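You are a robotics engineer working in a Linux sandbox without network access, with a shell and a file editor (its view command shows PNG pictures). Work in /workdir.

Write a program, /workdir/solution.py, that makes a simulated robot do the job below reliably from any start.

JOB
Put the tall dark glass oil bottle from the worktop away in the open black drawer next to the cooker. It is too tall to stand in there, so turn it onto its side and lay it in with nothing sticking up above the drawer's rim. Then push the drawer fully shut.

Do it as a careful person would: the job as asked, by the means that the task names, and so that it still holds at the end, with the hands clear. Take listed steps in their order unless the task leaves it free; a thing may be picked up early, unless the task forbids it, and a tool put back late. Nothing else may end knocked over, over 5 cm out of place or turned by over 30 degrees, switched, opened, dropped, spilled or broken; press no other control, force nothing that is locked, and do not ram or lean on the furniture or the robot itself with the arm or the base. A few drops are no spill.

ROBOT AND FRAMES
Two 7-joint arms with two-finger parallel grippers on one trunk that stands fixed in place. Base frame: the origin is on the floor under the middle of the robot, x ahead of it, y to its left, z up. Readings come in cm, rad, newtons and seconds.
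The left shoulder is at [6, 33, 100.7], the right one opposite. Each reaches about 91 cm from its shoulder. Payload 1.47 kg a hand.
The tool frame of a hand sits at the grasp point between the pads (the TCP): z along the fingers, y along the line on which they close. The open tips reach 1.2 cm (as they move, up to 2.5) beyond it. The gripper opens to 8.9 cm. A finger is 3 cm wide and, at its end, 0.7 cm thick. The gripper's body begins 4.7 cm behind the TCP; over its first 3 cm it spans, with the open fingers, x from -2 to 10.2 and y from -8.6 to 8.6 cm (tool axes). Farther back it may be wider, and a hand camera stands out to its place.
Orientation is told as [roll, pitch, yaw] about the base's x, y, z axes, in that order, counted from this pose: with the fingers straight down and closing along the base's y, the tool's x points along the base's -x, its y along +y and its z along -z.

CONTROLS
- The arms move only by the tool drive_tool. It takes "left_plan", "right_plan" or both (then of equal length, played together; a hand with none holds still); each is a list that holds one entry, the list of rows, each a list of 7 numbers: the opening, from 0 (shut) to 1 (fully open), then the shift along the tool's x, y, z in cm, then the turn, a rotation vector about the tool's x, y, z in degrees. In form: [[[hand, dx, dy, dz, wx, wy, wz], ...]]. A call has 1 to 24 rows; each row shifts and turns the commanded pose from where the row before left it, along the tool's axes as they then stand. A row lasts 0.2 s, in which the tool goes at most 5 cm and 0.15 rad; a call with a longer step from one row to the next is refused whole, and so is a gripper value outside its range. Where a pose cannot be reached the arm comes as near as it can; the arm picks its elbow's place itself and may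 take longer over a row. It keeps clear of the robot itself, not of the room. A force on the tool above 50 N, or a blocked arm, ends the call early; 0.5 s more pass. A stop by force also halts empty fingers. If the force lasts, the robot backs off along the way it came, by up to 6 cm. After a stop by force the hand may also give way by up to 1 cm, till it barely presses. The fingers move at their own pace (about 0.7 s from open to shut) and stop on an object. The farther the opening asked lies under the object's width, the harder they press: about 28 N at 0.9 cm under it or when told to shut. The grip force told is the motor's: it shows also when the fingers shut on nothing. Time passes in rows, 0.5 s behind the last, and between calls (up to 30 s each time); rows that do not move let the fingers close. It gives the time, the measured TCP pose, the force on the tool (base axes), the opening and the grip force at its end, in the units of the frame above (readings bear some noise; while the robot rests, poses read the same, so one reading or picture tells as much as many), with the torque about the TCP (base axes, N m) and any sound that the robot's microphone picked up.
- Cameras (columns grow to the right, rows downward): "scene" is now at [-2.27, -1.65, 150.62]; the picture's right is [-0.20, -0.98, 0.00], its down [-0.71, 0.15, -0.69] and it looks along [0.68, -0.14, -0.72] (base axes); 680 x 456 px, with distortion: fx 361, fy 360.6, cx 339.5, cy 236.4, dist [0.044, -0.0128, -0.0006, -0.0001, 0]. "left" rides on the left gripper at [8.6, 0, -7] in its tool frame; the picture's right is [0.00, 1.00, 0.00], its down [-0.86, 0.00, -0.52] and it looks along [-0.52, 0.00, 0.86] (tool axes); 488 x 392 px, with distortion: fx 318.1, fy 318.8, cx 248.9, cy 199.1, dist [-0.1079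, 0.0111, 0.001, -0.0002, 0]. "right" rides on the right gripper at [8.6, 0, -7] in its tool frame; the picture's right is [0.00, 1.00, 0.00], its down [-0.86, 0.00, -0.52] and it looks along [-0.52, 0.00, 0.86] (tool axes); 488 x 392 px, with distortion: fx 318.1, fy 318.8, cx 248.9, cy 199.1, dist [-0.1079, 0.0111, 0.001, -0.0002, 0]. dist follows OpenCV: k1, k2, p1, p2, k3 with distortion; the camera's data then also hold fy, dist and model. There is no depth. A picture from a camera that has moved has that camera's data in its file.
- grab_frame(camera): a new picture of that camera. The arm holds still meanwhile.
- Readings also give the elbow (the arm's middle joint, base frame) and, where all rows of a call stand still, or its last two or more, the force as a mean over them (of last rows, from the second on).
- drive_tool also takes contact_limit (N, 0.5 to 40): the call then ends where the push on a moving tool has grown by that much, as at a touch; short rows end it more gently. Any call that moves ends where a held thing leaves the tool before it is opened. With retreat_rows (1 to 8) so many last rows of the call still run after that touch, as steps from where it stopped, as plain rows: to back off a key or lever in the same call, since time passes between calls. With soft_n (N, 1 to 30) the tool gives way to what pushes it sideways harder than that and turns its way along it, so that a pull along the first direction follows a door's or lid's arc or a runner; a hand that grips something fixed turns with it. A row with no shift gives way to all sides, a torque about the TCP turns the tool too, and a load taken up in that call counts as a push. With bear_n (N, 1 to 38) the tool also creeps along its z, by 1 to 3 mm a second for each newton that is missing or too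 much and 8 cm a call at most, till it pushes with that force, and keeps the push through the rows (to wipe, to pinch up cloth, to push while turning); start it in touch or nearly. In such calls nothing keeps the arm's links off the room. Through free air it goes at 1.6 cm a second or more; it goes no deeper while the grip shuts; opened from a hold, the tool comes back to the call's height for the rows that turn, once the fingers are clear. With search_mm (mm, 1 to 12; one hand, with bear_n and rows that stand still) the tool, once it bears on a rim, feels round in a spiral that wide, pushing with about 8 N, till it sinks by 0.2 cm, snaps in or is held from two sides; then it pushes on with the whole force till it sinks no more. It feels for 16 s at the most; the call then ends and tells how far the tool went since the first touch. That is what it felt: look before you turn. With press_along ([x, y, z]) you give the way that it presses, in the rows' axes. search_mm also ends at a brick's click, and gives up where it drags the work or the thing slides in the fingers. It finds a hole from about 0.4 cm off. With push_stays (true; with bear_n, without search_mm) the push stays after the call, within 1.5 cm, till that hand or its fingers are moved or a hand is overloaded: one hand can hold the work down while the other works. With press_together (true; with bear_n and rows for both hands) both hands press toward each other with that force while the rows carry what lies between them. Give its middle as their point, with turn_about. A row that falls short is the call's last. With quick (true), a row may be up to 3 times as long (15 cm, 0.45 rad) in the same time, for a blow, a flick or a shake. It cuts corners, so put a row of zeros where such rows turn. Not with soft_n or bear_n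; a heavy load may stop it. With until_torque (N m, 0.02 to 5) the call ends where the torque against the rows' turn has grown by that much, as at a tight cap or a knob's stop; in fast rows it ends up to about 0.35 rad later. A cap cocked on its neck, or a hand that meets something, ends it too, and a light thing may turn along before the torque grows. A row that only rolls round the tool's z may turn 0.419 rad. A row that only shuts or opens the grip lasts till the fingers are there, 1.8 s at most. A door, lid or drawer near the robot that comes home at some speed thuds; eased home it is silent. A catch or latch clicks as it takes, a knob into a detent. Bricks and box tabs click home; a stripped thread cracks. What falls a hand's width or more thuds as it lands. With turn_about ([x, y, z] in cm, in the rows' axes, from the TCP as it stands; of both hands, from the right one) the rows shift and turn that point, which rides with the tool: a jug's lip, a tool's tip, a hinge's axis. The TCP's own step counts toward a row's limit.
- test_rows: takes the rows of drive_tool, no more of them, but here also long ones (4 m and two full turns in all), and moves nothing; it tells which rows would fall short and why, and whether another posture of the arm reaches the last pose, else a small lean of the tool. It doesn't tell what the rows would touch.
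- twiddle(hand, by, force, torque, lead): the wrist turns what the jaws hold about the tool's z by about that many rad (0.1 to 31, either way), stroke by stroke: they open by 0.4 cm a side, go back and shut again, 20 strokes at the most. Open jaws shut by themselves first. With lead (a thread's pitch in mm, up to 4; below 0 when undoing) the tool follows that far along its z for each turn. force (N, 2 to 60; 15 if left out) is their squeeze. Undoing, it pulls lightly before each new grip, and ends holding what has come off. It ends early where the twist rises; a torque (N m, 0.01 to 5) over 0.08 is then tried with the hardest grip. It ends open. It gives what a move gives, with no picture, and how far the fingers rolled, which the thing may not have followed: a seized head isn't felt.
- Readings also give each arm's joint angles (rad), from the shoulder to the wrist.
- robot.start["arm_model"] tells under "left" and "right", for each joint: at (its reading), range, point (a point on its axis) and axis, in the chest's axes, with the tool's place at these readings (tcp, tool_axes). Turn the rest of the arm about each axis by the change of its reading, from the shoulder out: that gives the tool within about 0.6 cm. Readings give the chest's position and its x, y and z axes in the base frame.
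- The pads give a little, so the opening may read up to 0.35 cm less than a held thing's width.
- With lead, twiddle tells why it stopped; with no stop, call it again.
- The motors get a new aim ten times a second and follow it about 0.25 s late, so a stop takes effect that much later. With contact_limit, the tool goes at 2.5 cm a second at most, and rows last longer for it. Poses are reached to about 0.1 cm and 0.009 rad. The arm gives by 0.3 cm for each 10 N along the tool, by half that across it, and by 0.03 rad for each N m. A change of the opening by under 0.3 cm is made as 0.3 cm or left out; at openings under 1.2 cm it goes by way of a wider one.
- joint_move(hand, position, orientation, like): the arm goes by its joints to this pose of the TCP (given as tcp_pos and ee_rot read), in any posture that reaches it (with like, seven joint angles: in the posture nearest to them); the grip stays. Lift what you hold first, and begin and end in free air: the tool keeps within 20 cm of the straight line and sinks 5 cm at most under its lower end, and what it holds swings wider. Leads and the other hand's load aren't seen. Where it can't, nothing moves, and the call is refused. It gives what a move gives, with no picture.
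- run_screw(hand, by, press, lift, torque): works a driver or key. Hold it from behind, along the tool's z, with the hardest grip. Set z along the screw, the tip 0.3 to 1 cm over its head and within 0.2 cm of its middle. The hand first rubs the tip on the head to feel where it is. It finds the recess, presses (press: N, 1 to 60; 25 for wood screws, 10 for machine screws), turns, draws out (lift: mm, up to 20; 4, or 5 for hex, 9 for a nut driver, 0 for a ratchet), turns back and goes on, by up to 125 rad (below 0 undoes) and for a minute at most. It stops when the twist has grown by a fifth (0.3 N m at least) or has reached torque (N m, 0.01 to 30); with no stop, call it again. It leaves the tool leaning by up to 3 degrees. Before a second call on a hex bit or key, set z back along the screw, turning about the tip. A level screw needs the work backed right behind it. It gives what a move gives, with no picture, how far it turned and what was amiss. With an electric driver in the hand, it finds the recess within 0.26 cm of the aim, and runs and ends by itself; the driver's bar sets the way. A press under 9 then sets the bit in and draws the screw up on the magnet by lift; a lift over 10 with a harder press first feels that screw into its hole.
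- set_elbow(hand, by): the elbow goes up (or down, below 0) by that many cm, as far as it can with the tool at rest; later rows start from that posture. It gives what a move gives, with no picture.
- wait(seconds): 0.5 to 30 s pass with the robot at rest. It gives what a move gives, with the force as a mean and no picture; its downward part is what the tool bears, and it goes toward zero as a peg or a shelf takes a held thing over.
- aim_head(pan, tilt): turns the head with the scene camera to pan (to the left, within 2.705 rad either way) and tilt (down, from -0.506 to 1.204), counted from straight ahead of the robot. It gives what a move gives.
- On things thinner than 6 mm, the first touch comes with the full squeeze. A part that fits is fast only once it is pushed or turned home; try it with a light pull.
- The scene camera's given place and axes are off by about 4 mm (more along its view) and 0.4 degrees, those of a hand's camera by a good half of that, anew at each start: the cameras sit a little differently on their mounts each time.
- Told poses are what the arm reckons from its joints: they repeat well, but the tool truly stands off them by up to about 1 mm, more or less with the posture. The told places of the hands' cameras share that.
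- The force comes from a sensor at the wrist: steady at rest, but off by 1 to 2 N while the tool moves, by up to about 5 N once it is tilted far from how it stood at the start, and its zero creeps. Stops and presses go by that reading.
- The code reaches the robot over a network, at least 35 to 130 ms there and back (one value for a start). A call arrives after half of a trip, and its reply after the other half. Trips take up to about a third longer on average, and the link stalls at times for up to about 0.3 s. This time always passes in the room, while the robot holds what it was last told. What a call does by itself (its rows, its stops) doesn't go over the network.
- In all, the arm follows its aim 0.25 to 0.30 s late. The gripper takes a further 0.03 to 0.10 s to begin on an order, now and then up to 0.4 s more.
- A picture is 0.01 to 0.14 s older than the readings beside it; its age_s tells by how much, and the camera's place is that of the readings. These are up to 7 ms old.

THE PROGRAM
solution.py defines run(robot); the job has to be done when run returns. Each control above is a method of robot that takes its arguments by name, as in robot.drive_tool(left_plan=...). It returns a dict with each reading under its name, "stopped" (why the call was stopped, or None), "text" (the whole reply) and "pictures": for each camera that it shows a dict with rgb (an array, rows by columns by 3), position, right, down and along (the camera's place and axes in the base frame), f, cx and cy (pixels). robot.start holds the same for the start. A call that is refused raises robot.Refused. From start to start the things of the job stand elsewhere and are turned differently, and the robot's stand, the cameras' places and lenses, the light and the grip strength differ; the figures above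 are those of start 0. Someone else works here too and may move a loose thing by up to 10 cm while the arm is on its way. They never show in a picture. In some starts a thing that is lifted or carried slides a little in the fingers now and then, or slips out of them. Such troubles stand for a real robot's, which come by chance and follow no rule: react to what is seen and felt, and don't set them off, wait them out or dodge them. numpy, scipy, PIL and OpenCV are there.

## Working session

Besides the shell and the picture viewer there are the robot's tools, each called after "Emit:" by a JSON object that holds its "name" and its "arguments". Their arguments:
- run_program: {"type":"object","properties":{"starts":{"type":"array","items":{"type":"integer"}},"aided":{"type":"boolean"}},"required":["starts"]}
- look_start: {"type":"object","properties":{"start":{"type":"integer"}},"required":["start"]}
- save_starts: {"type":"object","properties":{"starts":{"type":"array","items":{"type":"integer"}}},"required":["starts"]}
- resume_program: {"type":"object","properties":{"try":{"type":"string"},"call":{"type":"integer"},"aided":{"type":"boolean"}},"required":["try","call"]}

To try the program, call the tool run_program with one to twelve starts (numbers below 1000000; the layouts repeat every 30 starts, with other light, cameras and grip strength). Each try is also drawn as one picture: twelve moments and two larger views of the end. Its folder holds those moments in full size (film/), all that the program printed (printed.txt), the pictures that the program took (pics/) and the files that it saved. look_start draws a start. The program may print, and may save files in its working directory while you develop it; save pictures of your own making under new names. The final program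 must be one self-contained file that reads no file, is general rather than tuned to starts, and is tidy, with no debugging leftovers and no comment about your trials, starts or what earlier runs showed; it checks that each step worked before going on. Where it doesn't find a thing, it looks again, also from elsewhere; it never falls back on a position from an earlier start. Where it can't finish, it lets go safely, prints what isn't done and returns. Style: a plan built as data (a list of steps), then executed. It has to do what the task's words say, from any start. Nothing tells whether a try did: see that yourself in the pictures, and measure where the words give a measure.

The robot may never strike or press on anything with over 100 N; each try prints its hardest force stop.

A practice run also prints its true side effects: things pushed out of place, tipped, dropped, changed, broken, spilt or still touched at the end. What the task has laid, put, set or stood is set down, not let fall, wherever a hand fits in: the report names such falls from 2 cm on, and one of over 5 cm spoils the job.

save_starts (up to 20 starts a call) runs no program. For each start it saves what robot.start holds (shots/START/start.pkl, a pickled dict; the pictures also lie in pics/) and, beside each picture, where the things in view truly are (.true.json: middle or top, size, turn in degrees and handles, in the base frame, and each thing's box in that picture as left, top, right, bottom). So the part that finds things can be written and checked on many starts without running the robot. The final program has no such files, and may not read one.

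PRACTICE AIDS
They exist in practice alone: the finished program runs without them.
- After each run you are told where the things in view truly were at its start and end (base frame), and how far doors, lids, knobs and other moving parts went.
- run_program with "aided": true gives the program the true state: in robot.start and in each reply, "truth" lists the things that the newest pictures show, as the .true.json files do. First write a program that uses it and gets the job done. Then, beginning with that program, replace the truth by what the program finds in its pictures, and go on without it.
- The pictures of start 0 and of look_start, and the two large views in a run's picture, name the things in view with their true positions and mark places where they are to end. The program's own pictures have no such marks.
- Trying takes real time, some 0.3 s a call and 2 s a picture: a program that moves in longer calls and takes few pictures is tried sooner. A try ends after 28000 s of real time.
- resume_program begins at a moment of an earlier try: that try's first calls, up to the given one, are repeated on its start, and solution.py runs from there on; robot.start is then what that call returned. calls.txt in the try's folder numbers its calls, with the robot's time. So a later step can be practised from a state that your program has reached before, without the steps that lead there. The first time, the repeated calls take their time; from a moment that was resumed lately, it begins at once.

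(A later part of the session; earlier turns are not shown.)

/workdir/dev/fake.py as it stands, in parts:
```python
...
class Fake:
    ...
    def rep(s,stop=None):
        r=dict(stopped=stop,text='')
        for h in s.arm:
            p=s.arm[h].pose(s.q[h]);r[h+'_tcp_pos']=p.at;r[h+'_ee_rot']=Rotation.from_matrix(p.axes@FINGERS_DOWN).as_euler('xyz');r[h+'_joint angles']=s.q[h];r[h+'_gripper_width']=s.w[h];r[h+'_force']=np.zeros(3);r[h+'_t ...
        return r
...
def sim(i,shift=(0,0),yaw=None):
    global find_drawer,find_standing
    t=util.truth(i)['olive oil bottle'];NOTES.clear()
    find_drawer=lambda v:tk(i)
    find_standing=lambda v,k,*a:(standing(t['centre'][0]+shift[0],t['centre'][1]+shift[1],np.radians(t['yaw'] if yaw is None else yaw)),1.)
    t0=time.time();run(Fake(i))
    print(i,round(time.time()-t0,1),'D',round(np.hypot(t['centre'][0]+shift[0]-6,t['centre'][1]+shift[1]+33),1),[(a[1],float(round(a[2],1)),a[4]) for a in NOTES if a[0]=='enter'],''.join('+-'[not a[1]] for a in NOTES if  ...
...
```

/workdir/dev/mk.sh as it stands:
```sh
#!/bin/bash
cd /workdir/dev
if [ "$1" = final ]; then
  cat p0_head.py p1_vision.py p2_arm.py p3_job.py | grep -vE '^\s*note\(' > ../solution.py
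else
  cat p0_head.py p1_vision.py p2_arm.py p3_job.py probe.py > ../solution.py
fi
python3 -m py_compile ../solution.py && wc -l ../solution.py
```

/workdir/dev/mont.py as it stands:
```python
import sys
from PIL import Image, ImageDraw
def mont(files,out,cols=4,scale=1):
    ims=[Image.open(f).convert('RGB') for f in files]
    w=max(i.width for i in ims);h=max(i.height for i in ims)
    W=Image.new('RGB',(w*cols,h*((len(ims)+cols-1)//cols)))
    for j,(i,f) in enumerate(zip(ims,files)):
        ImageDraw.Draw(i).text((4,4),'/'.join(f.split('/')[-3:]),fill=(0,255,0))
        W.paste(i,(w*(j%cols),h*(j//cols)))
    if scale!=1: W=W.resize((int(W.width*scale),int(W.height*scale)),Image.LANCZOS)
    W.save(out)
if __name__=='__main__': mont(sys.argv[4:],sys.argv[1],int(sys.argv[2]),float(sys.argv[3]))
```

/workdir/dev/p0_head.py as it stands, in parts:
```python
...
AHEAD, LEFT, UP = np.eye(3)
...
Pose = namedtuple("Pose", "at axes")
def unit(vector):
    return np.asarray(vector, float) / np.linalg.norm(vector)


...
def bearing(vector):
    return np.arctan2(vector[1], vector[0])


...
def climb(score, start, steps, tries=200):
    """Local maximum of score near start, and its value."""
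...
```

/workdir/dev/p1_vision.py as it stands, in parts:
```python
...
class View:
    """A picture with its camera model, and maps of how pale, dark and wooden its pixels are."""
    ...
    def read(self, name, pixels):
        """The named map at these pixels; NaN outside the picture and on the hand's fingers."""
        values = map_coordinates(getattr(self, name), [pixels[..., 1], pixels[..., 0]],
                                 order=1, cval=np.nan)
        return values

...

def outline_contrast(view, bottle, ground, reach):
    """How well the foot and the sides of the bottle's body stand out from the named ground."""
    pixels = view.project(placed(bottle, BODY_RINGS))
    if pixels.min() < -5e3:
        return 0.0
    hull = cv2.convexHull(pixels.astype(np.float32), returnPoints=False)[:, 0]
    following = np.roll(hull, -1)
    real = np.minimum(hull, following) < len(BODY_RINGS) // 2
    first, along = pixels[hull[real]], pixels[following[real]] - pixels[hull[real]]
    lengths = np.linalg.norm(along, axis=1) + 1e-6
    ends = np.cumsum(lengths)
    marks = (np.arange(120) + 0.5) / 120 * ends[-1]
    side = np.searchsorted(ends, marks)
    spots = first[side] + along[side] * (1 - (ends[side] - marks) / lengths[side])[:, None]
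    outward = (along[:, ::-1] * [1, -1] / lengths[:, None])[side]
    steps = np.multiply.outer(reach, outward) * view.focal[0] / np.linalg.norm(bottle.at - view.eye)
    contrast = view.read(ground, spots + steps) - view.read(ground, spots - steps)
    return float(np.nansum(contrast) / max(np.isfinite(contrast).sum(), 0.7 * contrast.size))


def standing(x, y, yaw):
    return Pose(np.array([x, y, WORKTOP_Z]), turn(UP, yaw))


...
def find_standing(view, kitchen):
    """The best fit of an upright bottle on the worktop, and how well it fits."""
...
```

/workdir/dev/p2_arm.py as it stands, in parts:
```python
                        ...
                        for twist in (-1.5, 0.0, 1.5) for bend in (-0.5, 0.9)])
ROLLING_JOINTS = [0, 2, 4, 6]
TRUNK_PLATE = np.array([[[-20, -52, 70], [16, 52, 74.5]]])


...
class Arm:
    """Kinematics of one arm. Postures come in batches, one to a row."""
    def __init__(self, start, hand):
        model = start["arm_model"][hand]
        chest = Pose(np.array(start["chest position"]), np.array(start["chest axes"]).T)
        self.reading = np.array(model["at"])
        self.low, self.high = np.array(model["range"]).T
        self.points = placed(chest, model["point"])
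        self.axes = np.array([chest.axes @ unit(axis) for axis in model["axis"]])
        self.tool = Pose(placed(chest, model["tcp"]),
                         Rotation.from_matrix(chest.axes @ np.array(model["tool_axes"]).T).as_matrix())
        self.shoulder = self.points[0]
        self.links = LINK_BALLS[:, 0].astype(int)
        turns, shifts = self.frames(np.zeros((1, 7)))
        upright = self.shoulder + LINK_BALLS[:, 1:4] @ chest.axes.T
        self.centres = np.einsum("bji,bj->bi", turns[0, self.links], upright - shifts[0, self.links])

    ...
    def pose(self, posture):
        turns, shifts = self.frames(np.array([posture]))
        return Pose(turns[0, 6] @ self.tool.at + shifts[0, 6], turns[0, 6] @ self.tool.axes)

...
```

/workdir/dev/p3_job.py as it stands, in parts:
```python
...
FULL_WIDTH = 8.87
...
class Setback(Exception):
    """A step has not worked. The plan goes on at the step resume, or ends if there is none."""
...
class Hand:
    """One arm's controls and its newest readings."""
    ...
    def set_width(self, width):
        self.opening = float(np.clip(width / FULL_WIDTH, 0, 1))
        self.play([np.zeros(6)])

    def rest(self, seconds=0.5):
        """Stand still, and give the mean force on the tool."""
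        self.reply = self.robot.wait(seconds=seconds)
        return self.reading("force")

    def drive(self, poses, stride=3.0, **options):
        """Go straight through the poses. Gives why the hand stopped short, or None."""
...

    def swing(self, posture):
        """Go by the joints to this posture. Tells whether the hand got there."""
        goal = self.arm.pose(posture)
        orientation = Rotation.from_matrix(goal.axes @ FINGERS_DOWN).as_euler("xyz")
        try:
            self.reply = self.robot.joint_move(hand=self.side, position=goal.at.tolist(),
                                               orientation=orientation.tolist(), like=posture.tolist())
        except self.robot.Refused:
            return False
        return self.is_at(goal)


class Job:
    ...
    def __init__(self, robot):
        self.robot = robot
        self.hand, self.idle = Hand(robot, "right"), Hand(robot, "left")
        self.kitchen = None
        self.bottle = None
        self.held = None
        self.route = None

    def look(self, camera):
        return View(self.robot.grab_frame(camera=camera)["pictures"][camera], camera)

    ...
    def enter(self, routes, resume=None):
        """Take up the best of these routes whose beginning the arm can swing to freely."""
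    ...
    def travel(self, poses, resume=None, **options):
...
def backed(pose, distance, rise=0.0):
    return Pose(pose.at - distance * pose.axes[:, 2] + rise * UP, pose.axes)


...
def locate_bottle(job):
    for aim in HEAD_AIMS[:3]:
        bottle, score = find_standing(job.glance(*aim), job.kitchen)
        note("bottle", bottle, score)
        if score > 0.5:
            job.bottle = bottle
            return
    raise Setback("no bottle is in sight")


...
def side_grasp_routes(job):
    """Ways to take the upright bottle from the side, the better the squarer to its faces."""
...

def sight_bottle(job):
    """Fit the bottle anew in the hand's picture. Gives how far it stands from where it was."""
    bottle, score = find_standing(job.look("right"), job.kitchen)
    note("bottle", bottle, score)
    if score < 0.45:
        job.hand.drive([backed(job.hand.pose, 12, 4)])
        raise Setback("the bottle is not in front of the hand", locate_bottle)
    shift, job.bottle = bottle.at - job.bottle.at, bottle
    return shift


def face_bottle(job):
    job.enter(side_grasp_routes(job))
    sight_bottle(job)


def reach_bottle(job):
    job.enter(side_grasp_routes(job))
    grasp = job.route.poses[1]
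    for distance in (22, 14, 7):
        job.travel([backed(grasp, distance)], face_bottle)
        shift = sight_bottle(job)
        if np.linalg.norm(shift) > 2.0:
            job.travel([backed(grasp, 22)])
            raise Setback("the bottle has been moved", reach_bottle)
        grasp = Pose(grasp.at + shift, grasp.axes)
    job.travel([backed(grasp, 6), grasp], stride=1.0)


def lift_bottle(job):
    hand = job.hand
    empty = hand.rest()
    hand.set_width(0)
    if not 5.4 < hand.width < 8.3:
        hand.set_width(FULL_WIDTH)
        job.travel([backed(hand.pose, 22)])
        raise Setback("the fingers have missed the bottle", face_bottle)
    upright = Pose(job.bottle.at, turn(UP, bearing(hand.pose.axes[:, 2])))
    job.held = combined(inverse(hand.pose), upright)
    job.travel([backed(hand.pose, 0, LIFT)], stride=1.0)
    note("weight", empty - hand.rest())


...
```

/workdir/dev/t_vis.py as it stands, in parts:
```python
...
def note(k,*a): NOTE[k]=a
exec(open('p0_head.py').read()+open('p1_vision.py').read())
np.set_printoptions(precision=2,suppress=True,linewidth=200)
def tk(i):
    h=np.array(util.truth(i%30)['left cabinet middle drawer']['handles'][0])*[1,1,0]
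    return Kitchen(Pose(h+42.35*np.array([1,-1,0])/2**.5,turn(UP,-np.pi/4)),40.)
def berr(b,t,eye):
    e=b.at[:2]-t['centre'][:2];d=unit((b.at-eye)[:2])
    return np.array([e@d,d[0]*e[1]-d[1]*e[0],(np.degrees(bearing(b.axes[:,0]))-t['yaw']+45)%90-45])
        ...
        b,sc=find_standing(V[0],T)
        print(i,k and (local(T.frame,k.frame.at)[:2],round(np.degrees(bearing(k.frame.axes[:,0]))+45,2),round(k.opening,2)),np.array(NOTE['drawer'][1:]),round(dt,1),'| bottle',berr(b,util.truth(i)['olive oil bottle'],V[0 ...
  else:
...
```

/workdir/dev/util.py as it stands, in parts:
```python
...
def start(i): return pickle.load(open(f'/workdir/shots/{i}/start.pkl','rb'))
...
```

```bash
cd /workdir/dev && cat > t_sweep.py <<'EOF'
from fake import *
arm=Arm(util.start(0),'right')
a=np.array([0.51,0.19,0.12,2.3,0.05,-0.65,-0.05]);b=np.array([0.66,0.46,0.04,1.54,-0.29,1.02,-1.96])
for q in np.linspace(a,b,9): print(arm.pose(q).at)
EOF
python3 t_sweep.py; grep -E '^\[2[3-9]\]' ../runs/005_start3[1235]/log.txt | grep -v pic | cut -c1-190; P=../runs/005_start37/pics; ls $P | grep png | tr '\n' ' '
```

```text
[ 58.01   3.29 106.75]
[ 58.84   5.75 104.3 ]
[ 59.27   7.55 101.94]
[59.38  8.62 99.74]
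[59.26  8.95 97.8 ]
[58.98  8.55 96.21]
[58.56  7.48 95.07]
[58.02  5.82 94.46]
[57.35  3.69 94.43]
../runs/005_start31/log.txt:[23] drive r t=29.9 p=[55.19, -0.14, 106.96] q=[ 0.3   0.07  0.29  2.46  0.01 -0.69 -0.02] F=[-0.2, -1.1, -7.1] T=[0.0, 0.05, 0.12] w=6.4 ff=23.9 
../runs/005_start31/log.txt:[25] REFUSED joint_move it found no way there; nothing moved
../runs/005_start31/log.txt:[26] joint r t=32.5 p=[54.42, -50.68, 123.38] q=[-0.34 -0.45 -0.01  2.5   0.   -0.31 -0.01] F=[-0.4, -0.7, -6.5] T=[0.09, 0.17, 0.12] w=6.4 ff=23.9 
../runs/005_start31/log.txt:[28] joint r t=37.1 p=[54.2, 0.75, 93.96] q=[ 0.65  0.33  0.04  1.75 -0.28  0.96 -1.95] F=[-0.3, -0.2, -8.0] T=[0.08, 0.06, 0.02] w=6.16 ff=25.0 
../runs/005_start32/log.txt:[23] drive r t=28.5 p=[58.1, 3.03, 106.87] q=[ 0.58  0.19  0.02  2.3  -0.01 -0.65 -0.  ] F=[-1.5, 1.2, -8.1] T=[-0.06, -0.13, -0.2] w=6.16 ff=27.9 
../runs/005_start32/log.txt:[25] REFUSED joint_move it found no way there; nothing moved
../runs/005_start32/log.txt:[26] joint r t=31.0 p=[54.35, -50.85, 123.53] q=[-0.33 -0.45 -0.    2.5   0.07 -0.29 -0.07] F=[-2.0, 3.0, -9.4] T=[-0.22, -0.3, -0.34] w=6.16 ff=28.1 
../runs/005_start32/log.txt:[28] joint r t=35.5 p=[57.09, 4.02, 94.13] q=[ 0.65  0.47  0.06  1.53 -0.3   1.03 -1.94] F=[-0.2, 0.6, -7.8] T=[-0.08, 0.02, -0.03] w=6.16 ff=27.7 
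../runs/005_start33/log.txt:[23] drive r t=27.9 p=[61.91, 6.51, 106.88] q=[-0.41  0.47  1.11  1.82 -2.62  0.28  2.25] F=[0.3, 1.3, -8.0] T=[-0.01, 0.0, -0.15] w=6.15 ff=28.2 
../runs/005_start33/log.txt:[25] joint r t=33.1 p=[61.29, 7.37, 94.01] q=[ 0.64  0.58  0.07  1.41 -0.35  0.93 -1.43] F=[0.1, 0.4, -7.5] T=[0.01, 0.05, -0.03] w=6.15 ff=28.0 
../runs/005_start33/log.txt:[27] drive r t=39.1 p=[65.01, 3.76, 51.02] q=[ 0.6   1.55 -0.04  0.95 -0.48  0.39 -1.28] F=[-0.1, 0.0, -7.5] T=[0.05, 0.05, 0.0] w=6.15 ff=28.2 
../runs/005_start33/log.txt:[29] drive r t=42.9 p=[64.78, 3.7, 47.01] q=[ 0.6   1.74 -0.03  0.72 -0.46  0.44 -1.31] F=[0.1, -0.2, -5.9] T=[0.06, 0.09, -0.01] w=6.15 ff=27.5 stopped in row 16
../runs/005_start35/log.txt:[23] drive r t=31.4 p=[44.26, -11.37, 106.93] q=[-0.03 -0.74  0.63  2.67  2.55  0.28 -2.19] F=[-0.4, -0.5, -7.8] T=[0.02, -0.02, 0.05] w=6.17 ff=25.1 
../runs/005_start35/log.txt:[25] joint r t=36.4 p=[44.17, -9.8, 94.04] q=[ 0.43 -0.07  0.22  2.23 -0.29  0.97 -1.54] F=[-0.1, -0.1, -7.9] T=[0.07, 0.05, 0.01] w=6.12 ff=24.2 
../runs/005_start35/log.txt:[27] drive r t=41.8 p=[47.81, -13.6, 51.0] q=[ 0.67  1.13 -0.24  1.94 -0.85  0.06 -0.95] F=[-0.1, 0.1, -8.0] T=[0.04, 0.05, 0.0] w=6.12 ff=24.0 
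../runs/005_start35/log.txt:[29] drive r t=45.8 p=[47.7, -13.37, 47.08] q=[ 0.7   1.26 -0.27  1.84 -0.84  0.01 -0.9 ] F=[-0.3, 0.3, -6.6] T=[-0.06, -0.08, 0.03] w=6.12 ff=23.6 stopped in row
000_left.png 000_right.png 000_scene.png 005_scene.png 007_scene.png 009_right.png 013_right.png 015_right.png 017_right.png 022_right.png 024_right.png 028_right.png 
```

```bash
cd /workdir/dev && python3 mont.py /tmp/m.png 4 1 ../runs/005_start37/pics/0{09,13,15,17}_right.png ../runs/005_start31/pics/0{09,13,15,17}_right.png ../runs/005_start35/pics/0{09,13,15,17}_right.png
```

```text
(no output)
```

View /tmp/m.png

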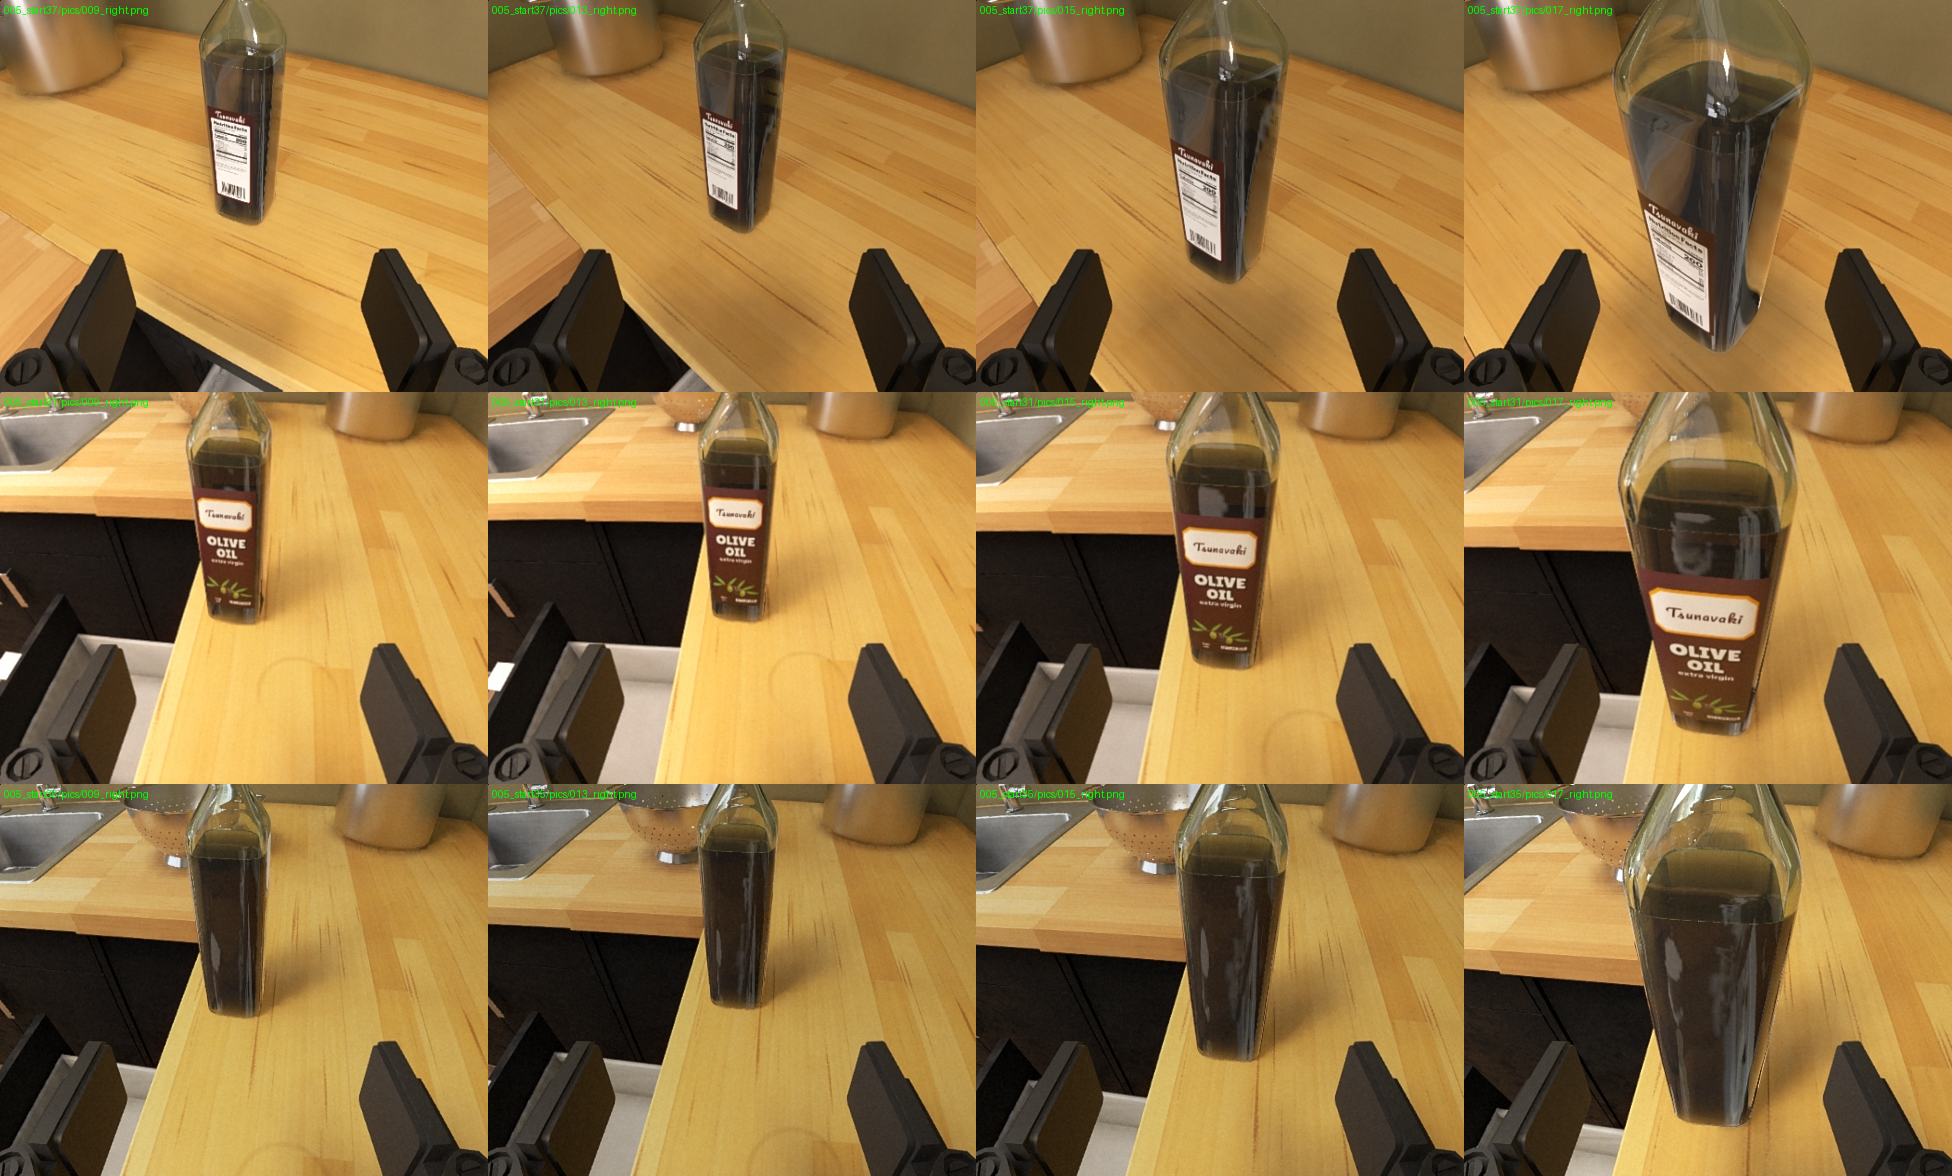

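```bash
cd /workdir/dev && cat > data.py <<'EOF'
import glob,pickle,cv2,numpy as np
def load(pat='../runs/0*_start*'):
    out=[]
    for f in sorted(glob.glob(pat+'/data.pkl')):
        run=f.split('/')[-2];i=int(run.split('start')[1].split('_')[0])
        for d in pickle.load(open(f,'rb')):
            if d['pic']['rgb'].ndim<3 or d['pic']['rgb'].shape[-1]!=3: d['pic']['rgb']=cv2.imdecode(d['pic']['rgb'],1)
            d['run']=run;d['i']=i;out.append(d)
    return out
def standing_views(pat='../runs/0*_start*',cam='right'):
    tags=('view','near13','near7','face_bottle','reach_bottle') if cam=='right' else ('survey','locate_bottle')
    return [d for d in load(pat) if d['tag'] in tags and d['cam']==cam and 'olive oil bottle' in d['truth'] and d['truth']['olive oil bottle']['tilt']<3]
EOF
cat > t_tune.py <<'EOF'
from t_vis import *
import data,t_vis
D=[(d['i'],View(d['pic'],d['cam']),d['truth']['olive oil bottle']) for d in data.standing_views()]
print(len(D))
src=open('p1_vision.py').read()
fn=src[src.index('def outline_contrast'):src.index('def standing')]
for name,expr in [('lin','c'),('clip.5','np.clip(c,-.5,.5)*2'),('clip.3','np.clip(c,-.3,.3)/.3'),('clip.2','np.clip(c,-.2,.2)/.2'),('tanh3','np.tanh(3*c)'),('tanh6','np.tanh(6*c)')]:
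    exec(fn.replace('    return float(np.nansum','    c=contrast;contrast='+expr+'\n    return float(np.nansum'),t_vis.__dict__)
    E=[];S=[]
    for i,v,t in D:
        b,sc=find_standing(v,tk(i));E.append(berr(b,t,v.eye));S.append(sc)
    E=np.array(E);print(name,'mean',E.mean(0),'sd',E.std(0),'max',abs(E).max(0),np.round([np.min(S),np.mean(S)],2))
EOF
python3 t_tune.py
```

```text
42
lin mean [0.15 0.13 0.55] sd [0.56 0.25 6.74] max [ 2.9   0.68 25.65] [0.33 0.85]
clip.5 mean [ 0.13  0.11 -0.21] sd [0.46 0.24 5.29] max [ 2.61  0.68 19.79] [0.43 0.96]
clip.3 mean [ 0.13  0.1  -1.48] sd [0.48 0.21 4.71] max [ 2.82  0.46 22.13] [0.49 0.97]
clip.2 mean [0.11 0.15 1.25] sd [0.31 0.22 8.12] max [ 1.04  0.65 42.82] [0.53 0.97]
tanh3 mean [ 0.12  0.11 -0.3 ] sd [0.46 0.26 4.53] max [ 2.58  0.78 19.8 ] [0.42 0.95]
tanh6 mean [ 0.07  0.14 -0.7 ] sd [0.26 0.23 7.48] max [ 0.59  0.9  41.94] [0.55 0.97]
```

```bash
cd /workdir/dev && cat > t_tune.py <<'EOF'
from t_vis import *
import data,t_vis,itertools
S=data.standing_views()
src=open('p1_vision.py').read()
fn=src[src.index('def outline_contrast'):src.index('def standing')]
for name,expr in [('lin','c'),('tanh3','np.tanh(3*c)')]:
    exec(fn.replace('    return float(np.nansum','    c=contrast;contrast='+expr+'\n    return float(np.nansum'),t_vis.__dict__)
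    oc=t_vis.outline_contrast;print(name)
    for run,g in itertools.groupby(S,lambda d:d['run']):
        V=[];fits=[];prev=None;line=''
        for d in g:
            v=View(d['pic'],'right');t=d['truth']['olive oil bottle'];V.append(v)
            b,sc=find_standing(v,tk(d['i']));fits.append([*b.at[:2],bearing(b.axes[:,0])])
            f=lambda g:np.mean([oc(w,standing(*g),'wood',(.12,.25,.5)) for w in V])
            j=max((climb(f,x,[.3,.3,.1]) for x in fits),key=lambda x:x[1])[0]
            old=oc(v,prev,'wood',(.6,1.)) if prev else 0
            if prev:
                a=unit((prev.at-v.eye)*[1,1,0]);l=np.cross(UP,a)
                sh=[max(oc(v,prev._replace(at=prev.at+s*k*w),'wood',(.6,1.)) for s in(-1,1)) for w,k in((l,1),(l,2),(a,2))]
            else: sh=[]
            prev=standing(*j)
            line+=f' | {berr(b,t,v.eye)} {sc:.2f} old {old:.2f} {np.array(sh)}'.replace('  ',' ')
        print(run[-7:],berr(prev,t,v.eye),line[line.index('|',3):])
EOF
python3 t_tune.py
```

```text
lin
start22 [ 0.49  0.16 -1.13] | [ 0.4  0.12 -2.42] 0.91 old 0.92 [0.19 0.11 0.61] | [ 0.52 0.07 -4.54] 0.90 old 0.90 [0.17 0.11 0.59]
_start3 [-0.28 -0.28 -5.64] | [-0.36 -0.14 -0.03] 0.92 old 0.83 [0.39 0.09 0.59] | [-0.35 0.03 6.97] 0.91 old 0.94 [0.13 0.08 0.19]
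_start5 [ 0.17 -0.29 -1.69] | [ 0.14 -0.27 -0.79] 0.81 old 0.67 [0.41 0.1 0.45] | [ 0.11 -0.38 -5.36] 0.75 old 0.77 [0.17 0.13 0.36]
_start7 [-0.    0.38 -0.44] | [-0.11 0.23 -5.22] 0.91 old 0.91 [0.18 0.1 0.6 ] | [-0.06 0.24 -5.8 ] 0.88 old 0.87 [0.19 0.13 0.35]
_start8 [-0.16 -0.1  -4.82] | [-0.11 0.04 0.85] 0.94 old 0.95 [0.22 0.08 0.6 ] | [-0.25 0.17 5.87] 0.90 old 0.93 [0.12 0.08 0.21]
_start9 [-0.65 -0.11 -1.8 ] | [-0.61 -0.06 -0.04] 0.94 old 0.96 [0.2 0.07 0.66] | [-0.69 -0.08 -1.09] 0.87 old 0.89 [0.11 0.08 0.2 ]
start30 [-0.03  0.18 -5.06] | [0.36 0.4 6.3 ] 0.95 old 0.96 [0.17 0.07 0.82] | [ 0.03 0.19 -4.48] 0.95 old 0.94 [0.17 0.08 0.7 ] | [-0.12 0.26 -0.28] 0.91 old 0.94 [0.14 0.09 0.29]
start31 [0.13 0.14 2.88] | [ 0.27 0.15 -0.65] 0.75 old 0.75 [0.14 0.09 0.61] | [0.13 0.09 0.88] 0.66 old 0.66 [0.14 0.1 0.44] | [ 2.9  -0.57 -16.21] 0.33 old 0.48 [0.16 0.1 0.19]
start32 [-0.05 -0.03 -3.04] | [ 0.07 -0.06 -3.64] 0.95 old 0.95 [0.17 0.08 0.82] | [-0.  -0.03 -2.51] 0.95 old 0.96 [0.13 0.08 0.71] | [-0.1  0.03 -1.28] 0.88 old 0.90 [0.11 0.08 0.32]
start33 [0.06 0.18 2.55] | [0.14 0.19 2.69] 0.97 old 0.97 [0.15 0.08 0.86] | [0.11 0.16 2.82] 0.95 old 0.96 [0.13 0.08 0.74] | [0.03 0.16 1.73] 0.92 old 0.93 [0.13 0.09 0.29]
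start35 [-0.08  0.32 -6.39] | [-0.34 0.53 4.54] 0.82 old 0.81 [0.16 0.09 0.72] | [-0.25 0.37 -0.97] 0.82 old 0.81 [0.14 0.1 0.61] | [-0.1  0.29 -7.71] 0.69 old 0.72 [0.19 0.13 0.35]
start37 [0.24 0.22 1.13] | [0.27 0.25 1.38] 0.85 old 0.75 [0.46 0.06 0.6 ] | [0.22 0.22 3.22] 0.80 old 0.80 [0.27 0.1 0.63] | [ 1.39 0.6 25.65] 0.67 old 0.68 [0.3 0.06 0.28]
tanh3
start22 [ 0.47  0.16 -1.95] | [ 0.4  0.16 -2.25] 0.99 old 0.99 [0.3 0.16 0.81] | [ 0.5  0.09 -4.41] 0.99 old 0.99 [0.26 0.17 0.82]
_start3 [-0.1  -0.18 -1.51] | [ 0.  -0.15 -0.33] 0.99 old 0.97 [0.39 0.1 0.71] | [-0.19 -0.15 -0.22] 0.99 old 0.99 [0.21 0.12 0.31]
_start5 [ 0.16 -0.31 -2.08] | [ 0.15 -0.36 -4.59] 0.97 old 0.91 [0.61 0.15 0.66] | [ 0.13 -0.37 -4.68] 0.92 old 0.93 [0.24 0.21 0.62]
_start7 [-0.    0.38 -0.75] | [-0.12 0.36 -1.39] 0.99 old 0.99 [0.32 0.14 0.82] | [-0.11 0.54 6.81] 0.98 old 0.98 [0.23 0.21 0.57]
_start8 [-0.06 -0.02 -2.01] | [ 0.04 0.03 -0.24] 0.99 old 0.99 [0.33 0.1 0.68] | [-0.15 0.03 -0.11] 0.99 old 0.99 [0.19 0.12 0.34]
_start9 [-0.56 -0.09 -1.34] | [-0.51 -0.06 -0.35] 0.99 old 0.99 [0.28 0.09 0.73] | [-0.62 -0.08 -0.84] 0.98 old 0.99 [0.18 0.12 0.33]
start30 [0.04 0.37 3.86] | [ 0.23 0.29 -2.73] 0.99 old 0.99 [0.31 0.1 0.93] | [ 0.09 0.23 -2.53] 0.99 old 0.99 [0.27 0.1 0.84] | [-0.06 0.26 0.15] 0.99 old 0.99 [0.22 0.13 0.46]
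start31 [0.13 0.1  2.85] | [0.14 0.13 1.28] 0.89 old 0.89 [0.2 0.13 0.77] | [0.11 0.04 0.99] 0.79 old 0.79 [0.2 0.13 0.62] | [ 2.58 -0.78 -8.43] 0.42 old 0.65 [0.21 0.14 0.33]
start32 [-0.04 -0.01 -2.32] | [ 0.05 -0.03 -2.63] 0.99 old 0.99 [0.32 0.12 0.93] | [-0.03 -0.02 -2.13] 0.99 old 0.99 [0.22 0.11 0.87] | [-0.1  0.01 -1.34] 0.96 old 0.97 [0.17 0.11 0.52]
start33 [0.1  0.16 1.64] | [0.12 0.17 1.38] 0.99 old 0.99 [0.25 0.1 0.91] | [0.14 0.15 1.93] 0.99 old 0.99 [0.21 0.11 0.86] | [0.06 0.14 1.26] 0.99 old 0.99 [0.19 0.12 0.42]
start35 [-0.11  0.35 -5.21] | [-0.37 0.45 4.05] 0.96 old 0.96 [0.39 0.13 0.88] | [-0.08 0.43 -2.92] 0.93 old 0.93 [0.34 0.13 0.79] | [-0.11 0.29 -7.75] 0.84 old 0.85 [0.29 0.19 0.6 ]
start37 [0.18 0.22 1.57] | [0.21 0.25 0.28] 0.98 old 0.90 [0.69 0.09 0.79] | [0.17 0.23 1.79] 0.95 old 0.96 [0.45 0.2 0.85] | [0.09 0.16 3.82] 0.89 old 0.89 [0.47 0.13 0.52]
```

```bash
cd /workdir/dev && sed -n 20,30p ../runs/005_start32/calls.txt | cut -c1-150; cat p0_head.py p1_vision.py p2_arm.py p3_job.py > ../solution.py; cat >> ../solution.py <<'EOF'
def note(*a): pass
def run(robot):
    np.set_printoptions(precision=2,suppress=True)
    print(list(robot.start))
    h=Hand(robot,'right');a=h.posture;b=np.array([0.68,0.47,0.02,1.53,-0.28,1.02,-1.95])
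    print(a)
    for name,w in [('direct',[1]*7),('half',[.5]*7),('noroll',[1,1,1,1,1,1,0]),('half noroll',[.5,.5,.5,.5,.5,.5,0]),('roll only',[0,0,0,0,0,0,.3])]:
        q=a+(b-a)*w;t=h.reply['time_s']
        ok=h.swing(q);print(name,ok,h.posture,h.reply['time_s']-t)
        if ok:
            t=h.reply['time_s'];print('   on',h.swing(b),h.posture,h.reply['time_s']-t);print('   back',h.swing(a) or (h.swing(q) and h.swing(a)),h.posture)
EOF
```

```text
20 24.4 s drive_tool
21 24.4 s grab_frame
22 25.5 s wait
23 28.5 s drive_tool
24 28.5 s grab_frame
25 31.0 s joint_move
26 31.1 s grab_frame
27 35.5 s joint_move
28 35.6 s grab_frame
29 41.5 s drive_tool
30 41.6 s grab_frame
```

Emit:
{"name": "resume_program", "arguments": {"try": "runs/005_start32", "call": 23}}

```text
start 32: the program ran to its end; ended at 68 s after 21 calls; force stops 0; side effects: oil is still touched; picture: runs/006_start32/film.png
truly, at the start (base frame, cm): olive oil bottle middle [85.5, -3.3, 105.8], turned 18.0 degrees; left cabinet middle drawer middle [61.1, 4.3, 50.5], slid to 40.0 (shut 0.0, open 42.0)
truly, at the end (base frame, cm): olive oil bottle middle [58.2, 3.1, 108.7], turned 37.0 degrees; left cabinet middle drawer middle [61.1, 4.3, 50.5], slid to 40.0 (shut 0.0, open 42.0); lid middle [58.1, 3.3, 122.4], turned 37.0 degrees; front left knob middle [49.4, -28.3, 82.1], turned to 0.0 degrees (shut 0.0, open 160.0)
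truly, parts that move: left cabinet middle drawer slides from 0 (shut) to 420 (open) mm: 400 at the start, 400 to 400 on the way, 400 at the end; front left knob turns from 0 (shut) to 160 (open) degrees: 0 at the start, 0 to 0 on the way, 0 at the end; left cabinet top drawer slides from 0 (shut) to 420 (open) mm: 0 at the start, 0 to 0 on the way, 0 at the end
['stopped', 'text', 'time_s', 'left_tcp_pos', 'left_ee_rot', 'left_force', 'left_torque', 'left_gripper_width', 'left_finger_force', 'left_joint angles', 'left_elbow', 'right_tcp_pos', 'right_ee_rot', 'right_force', 'right_torque', 'right_gripper_width', 'right_finger_force', 'right_joint angles', 'right_elbow', "right joints allow a turn about the tool's z of", 'chest position', 'chest axes', 'head pan, tilt', 'pictures', 'arm_model']
[ 0.58  0.19  0.02  2.3  -0.01 -0.65 -0.  ]
direct False [ 0.58  0.19  0.02  2.3  -0.01 -0.65 -0.  ] 0.0
half True [ 0.61  0.33  0.04  1.92 -0.17  0.18 -0.95] 2.1999999999999993
   on True [ 0.65  0.47  0.06  1.53 -0.3   1.02 -1.94] 1.9000000000000021
   back True [ 0.55  0.19  0.05  2.31 -0.01 -0.65 -0.01]
noroll True [ 0.68  0.46  0.01  1.54 -0.27  1.01 -0.01] 2.6999999999999957
   on True [ 0.65  0.47  0.05  1.53 -0.3   1.03 -1.93] 2.8999999999999986
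   back True [ 0.58  0.18  0.02  2.3  -0.01 -0.64  0.  ]
half noroll True [ 0.63  0.33  0.02  1.92 -0.14  0.18 -0.  ] 1.7000000000000028
   on True [ 0.65  0.47  0.06  1.52 -0.3   1.03 -1.94] 3.0
   back True [ 0.58  0.18  0.02  2.3  -0.02 -0.64  0.  ]
roll only True [ 0.56  0.18  0.04  2.31 -0.01 -0.65 -0.58] 1.8000000000000043
   on True [ 0.65  0.47  0.06  1.52 -0.3   1.03 -1.93] 3.799999999999997
   back True [ 0.57  0.19  0.04  2.3   0.01 -0.65 -0.03]
```

```bash
cd /workdir/dev && python3 - <<'EOF'
s=open('p1_vision.py').read()
s=s.replace('''    contrast = view.read(ground, spots + steps) - view.read(ground, spots - steps)
''','''    contrast = np.tanh(3 * (view.read(ground, spots + steps) - view.read(ground, spots - steps)))
''')
s+='''def refit_standing(views, guesses):
    """The upright bottle that fits all these views best, searched for near the guesses."""
    def fit(guess):
        return np.mean([outline_contrast(view, standing(*guess), "wood", (0.12, 0.25, 0.5)) for view in views])

    fits = [climb(fit, [*guess.at[:2], bearing(guess.axes[:, 0])], [0.3, 0.3, 0.1]) for guess in guesses]
    return standing(*max(fits, key=lambda fit: fit[1])[0])


'''
open('p1_vision.py','w').write(s)

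s=open('p2_arm.py').read()
s=s.replace('''        self.low, self.high = np.array(model["range"]).T
''','''        self.low, self.high = np.array(model["range"]).T
        self.low[3] = LEAST_ELBOW_BEND
''')
s=s.replace('ROLLING_JOINTS = [0, 2, 4, 6]\n','ROLLING_JOINTS = [0, 2, 4, 6]\nLEAST_ELBOW_BEND = 0.45\n')
open('p2_arm.py','w').write(s)

s=open('p3_job.py').read()
s=s.replace('''    def swing(self, posture):''','''    def swing(self, posture, halvings=2):''')
s=s.replace('''        except self.robot.Refused:
            return False
''','''        except self.robot.Refused:
            stops = ((self.posture + posture) / 2, posture)
            return halvings > 0 and all(self.swing(stop, halvings - 1) for stop in stops)
''')
s=s.replace('''        self.bottle = None
        self.held''','''        self.bottle = None
        self.sightings = []
        self.held''')
s=s.replace('''        if score > 0.5:
            job.bottle = bottle
''','''        if score > 0.6:
            job.bottle, job.sightings = bottle, []
''')
a=s.index('def sight_bottle');b=s.index('def lift_bottle')
s=s[:a]+'''def sight_bottle(job):
    """Fit the bottle anew with a picture from the hand. Tells whether it stands where it stood."""
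    view = job.look("right")
    bottle, score = find_standing(view, job.kitchen)
    before = outline_contrast(view, job.bottle, "wood", (0.6, 1.0))
    note("bottle", bottle, score, before)
    if max(score, before) < 0.5:
        job.hand.drive([backed(job.hand.pose, 12, 4)])
        raise Setback("the bottle is not in front of the hand", locate_bottle)
    stayed = score < before + 0.1 or np.linalg.norm(bottle.at - job.bottle.at) < 0.8
    job.sightings = [*job.sightings, view] if stayed else [view]
    job.bottle = refit_standing(job.sightings, [job.bottle, bottle] if stayed else [bottle])
    note("bottle", job.bottle, stayed)
    return stayed


def face_bottle(job):
    job.enter(side_grasp_routes(job))
    sight_bottle(job)


def reach_bottle(job):
    job.enter(side_grasp_routes(job))
    planned, grasp = job.bottle.at, job.route.poses[1]
    for distance in (22, 14, 7):
        job.travel([backed(grasp, distance)], face_bottle)
        if not sight_bottle(job):
            job.travel([backed(grasp, 22)])
            raise Setback("the bottle has been moved", reach_bottle)
        grasp = Pose(job.route.poses[1].at + job.bottle.at - planned, grasp.axes)
    job.travel([backed(grasp, 6), grasp], stride=1.0)


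'''+s[b:]
s=s.replace('''    note("weight", empty - hand.rest())
''','''    weight = (empty - hand.rest())[2]
    note("weight", weight)
    if weight < 4.5:
        job.held = None
        hand.set_width(FULL_WIDTH)
        job.travel([backed(hand.pose, 20)], stride=1.5)
        job.sightings = []
        raise Setback("the bottle has stayed on the worktop", face_bottle)
''')
open('p3_job.py','w').write(s)
s=open('fake.py').read()
s=s.replace("global find_drawer,find_standing","global find_drawer,find_standing,outline_contrast,refit_standing\n    outline_contrast=lambda *a:1.;refit_standing=lambda v,g:g[0]")
s=s.replace("r[h+'_force']=np.zeros(3)","r[h+'_force']=np.array([0,0,-7.6*(s.w[h]==6.1)])")
open('fake.py','w').write(s)
EOF
python3 fake.py 7 15 22 8 19 && ./mk.sh dev
```

```text
7 1.9 D 88.9 [(25, 1.6, 1), (25, 1.6, 1), (115, 4.2, 1), (64, 5.4, 1)] ++++-+++++-
15 1.9 D 88.7 [(29, 1.6, 1), (29, 1.6, 1), (115, 4.2, 1), (64, 5.4, 1)] ++++-+++++-
22 2.0 D 89.4 [(33, 2.1, 1), (33, 2.1, 1), (123, 4.2, 1), (45, 5.4, 1)] ++++-+++++-
8 1.0 D 88.3 [(24, 2.9, 1), (24, 3.3, 1), (21, 1.9, 1), (40, 5.4, 1)] ++++-+++++-
19 1.5 D 87.7 [(42, 4.4, 1), (42, 4.4, 1), (98, 3.8, 1), (42, 5.4, 1)] ++++-+++++-
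910 ../solution.py
```

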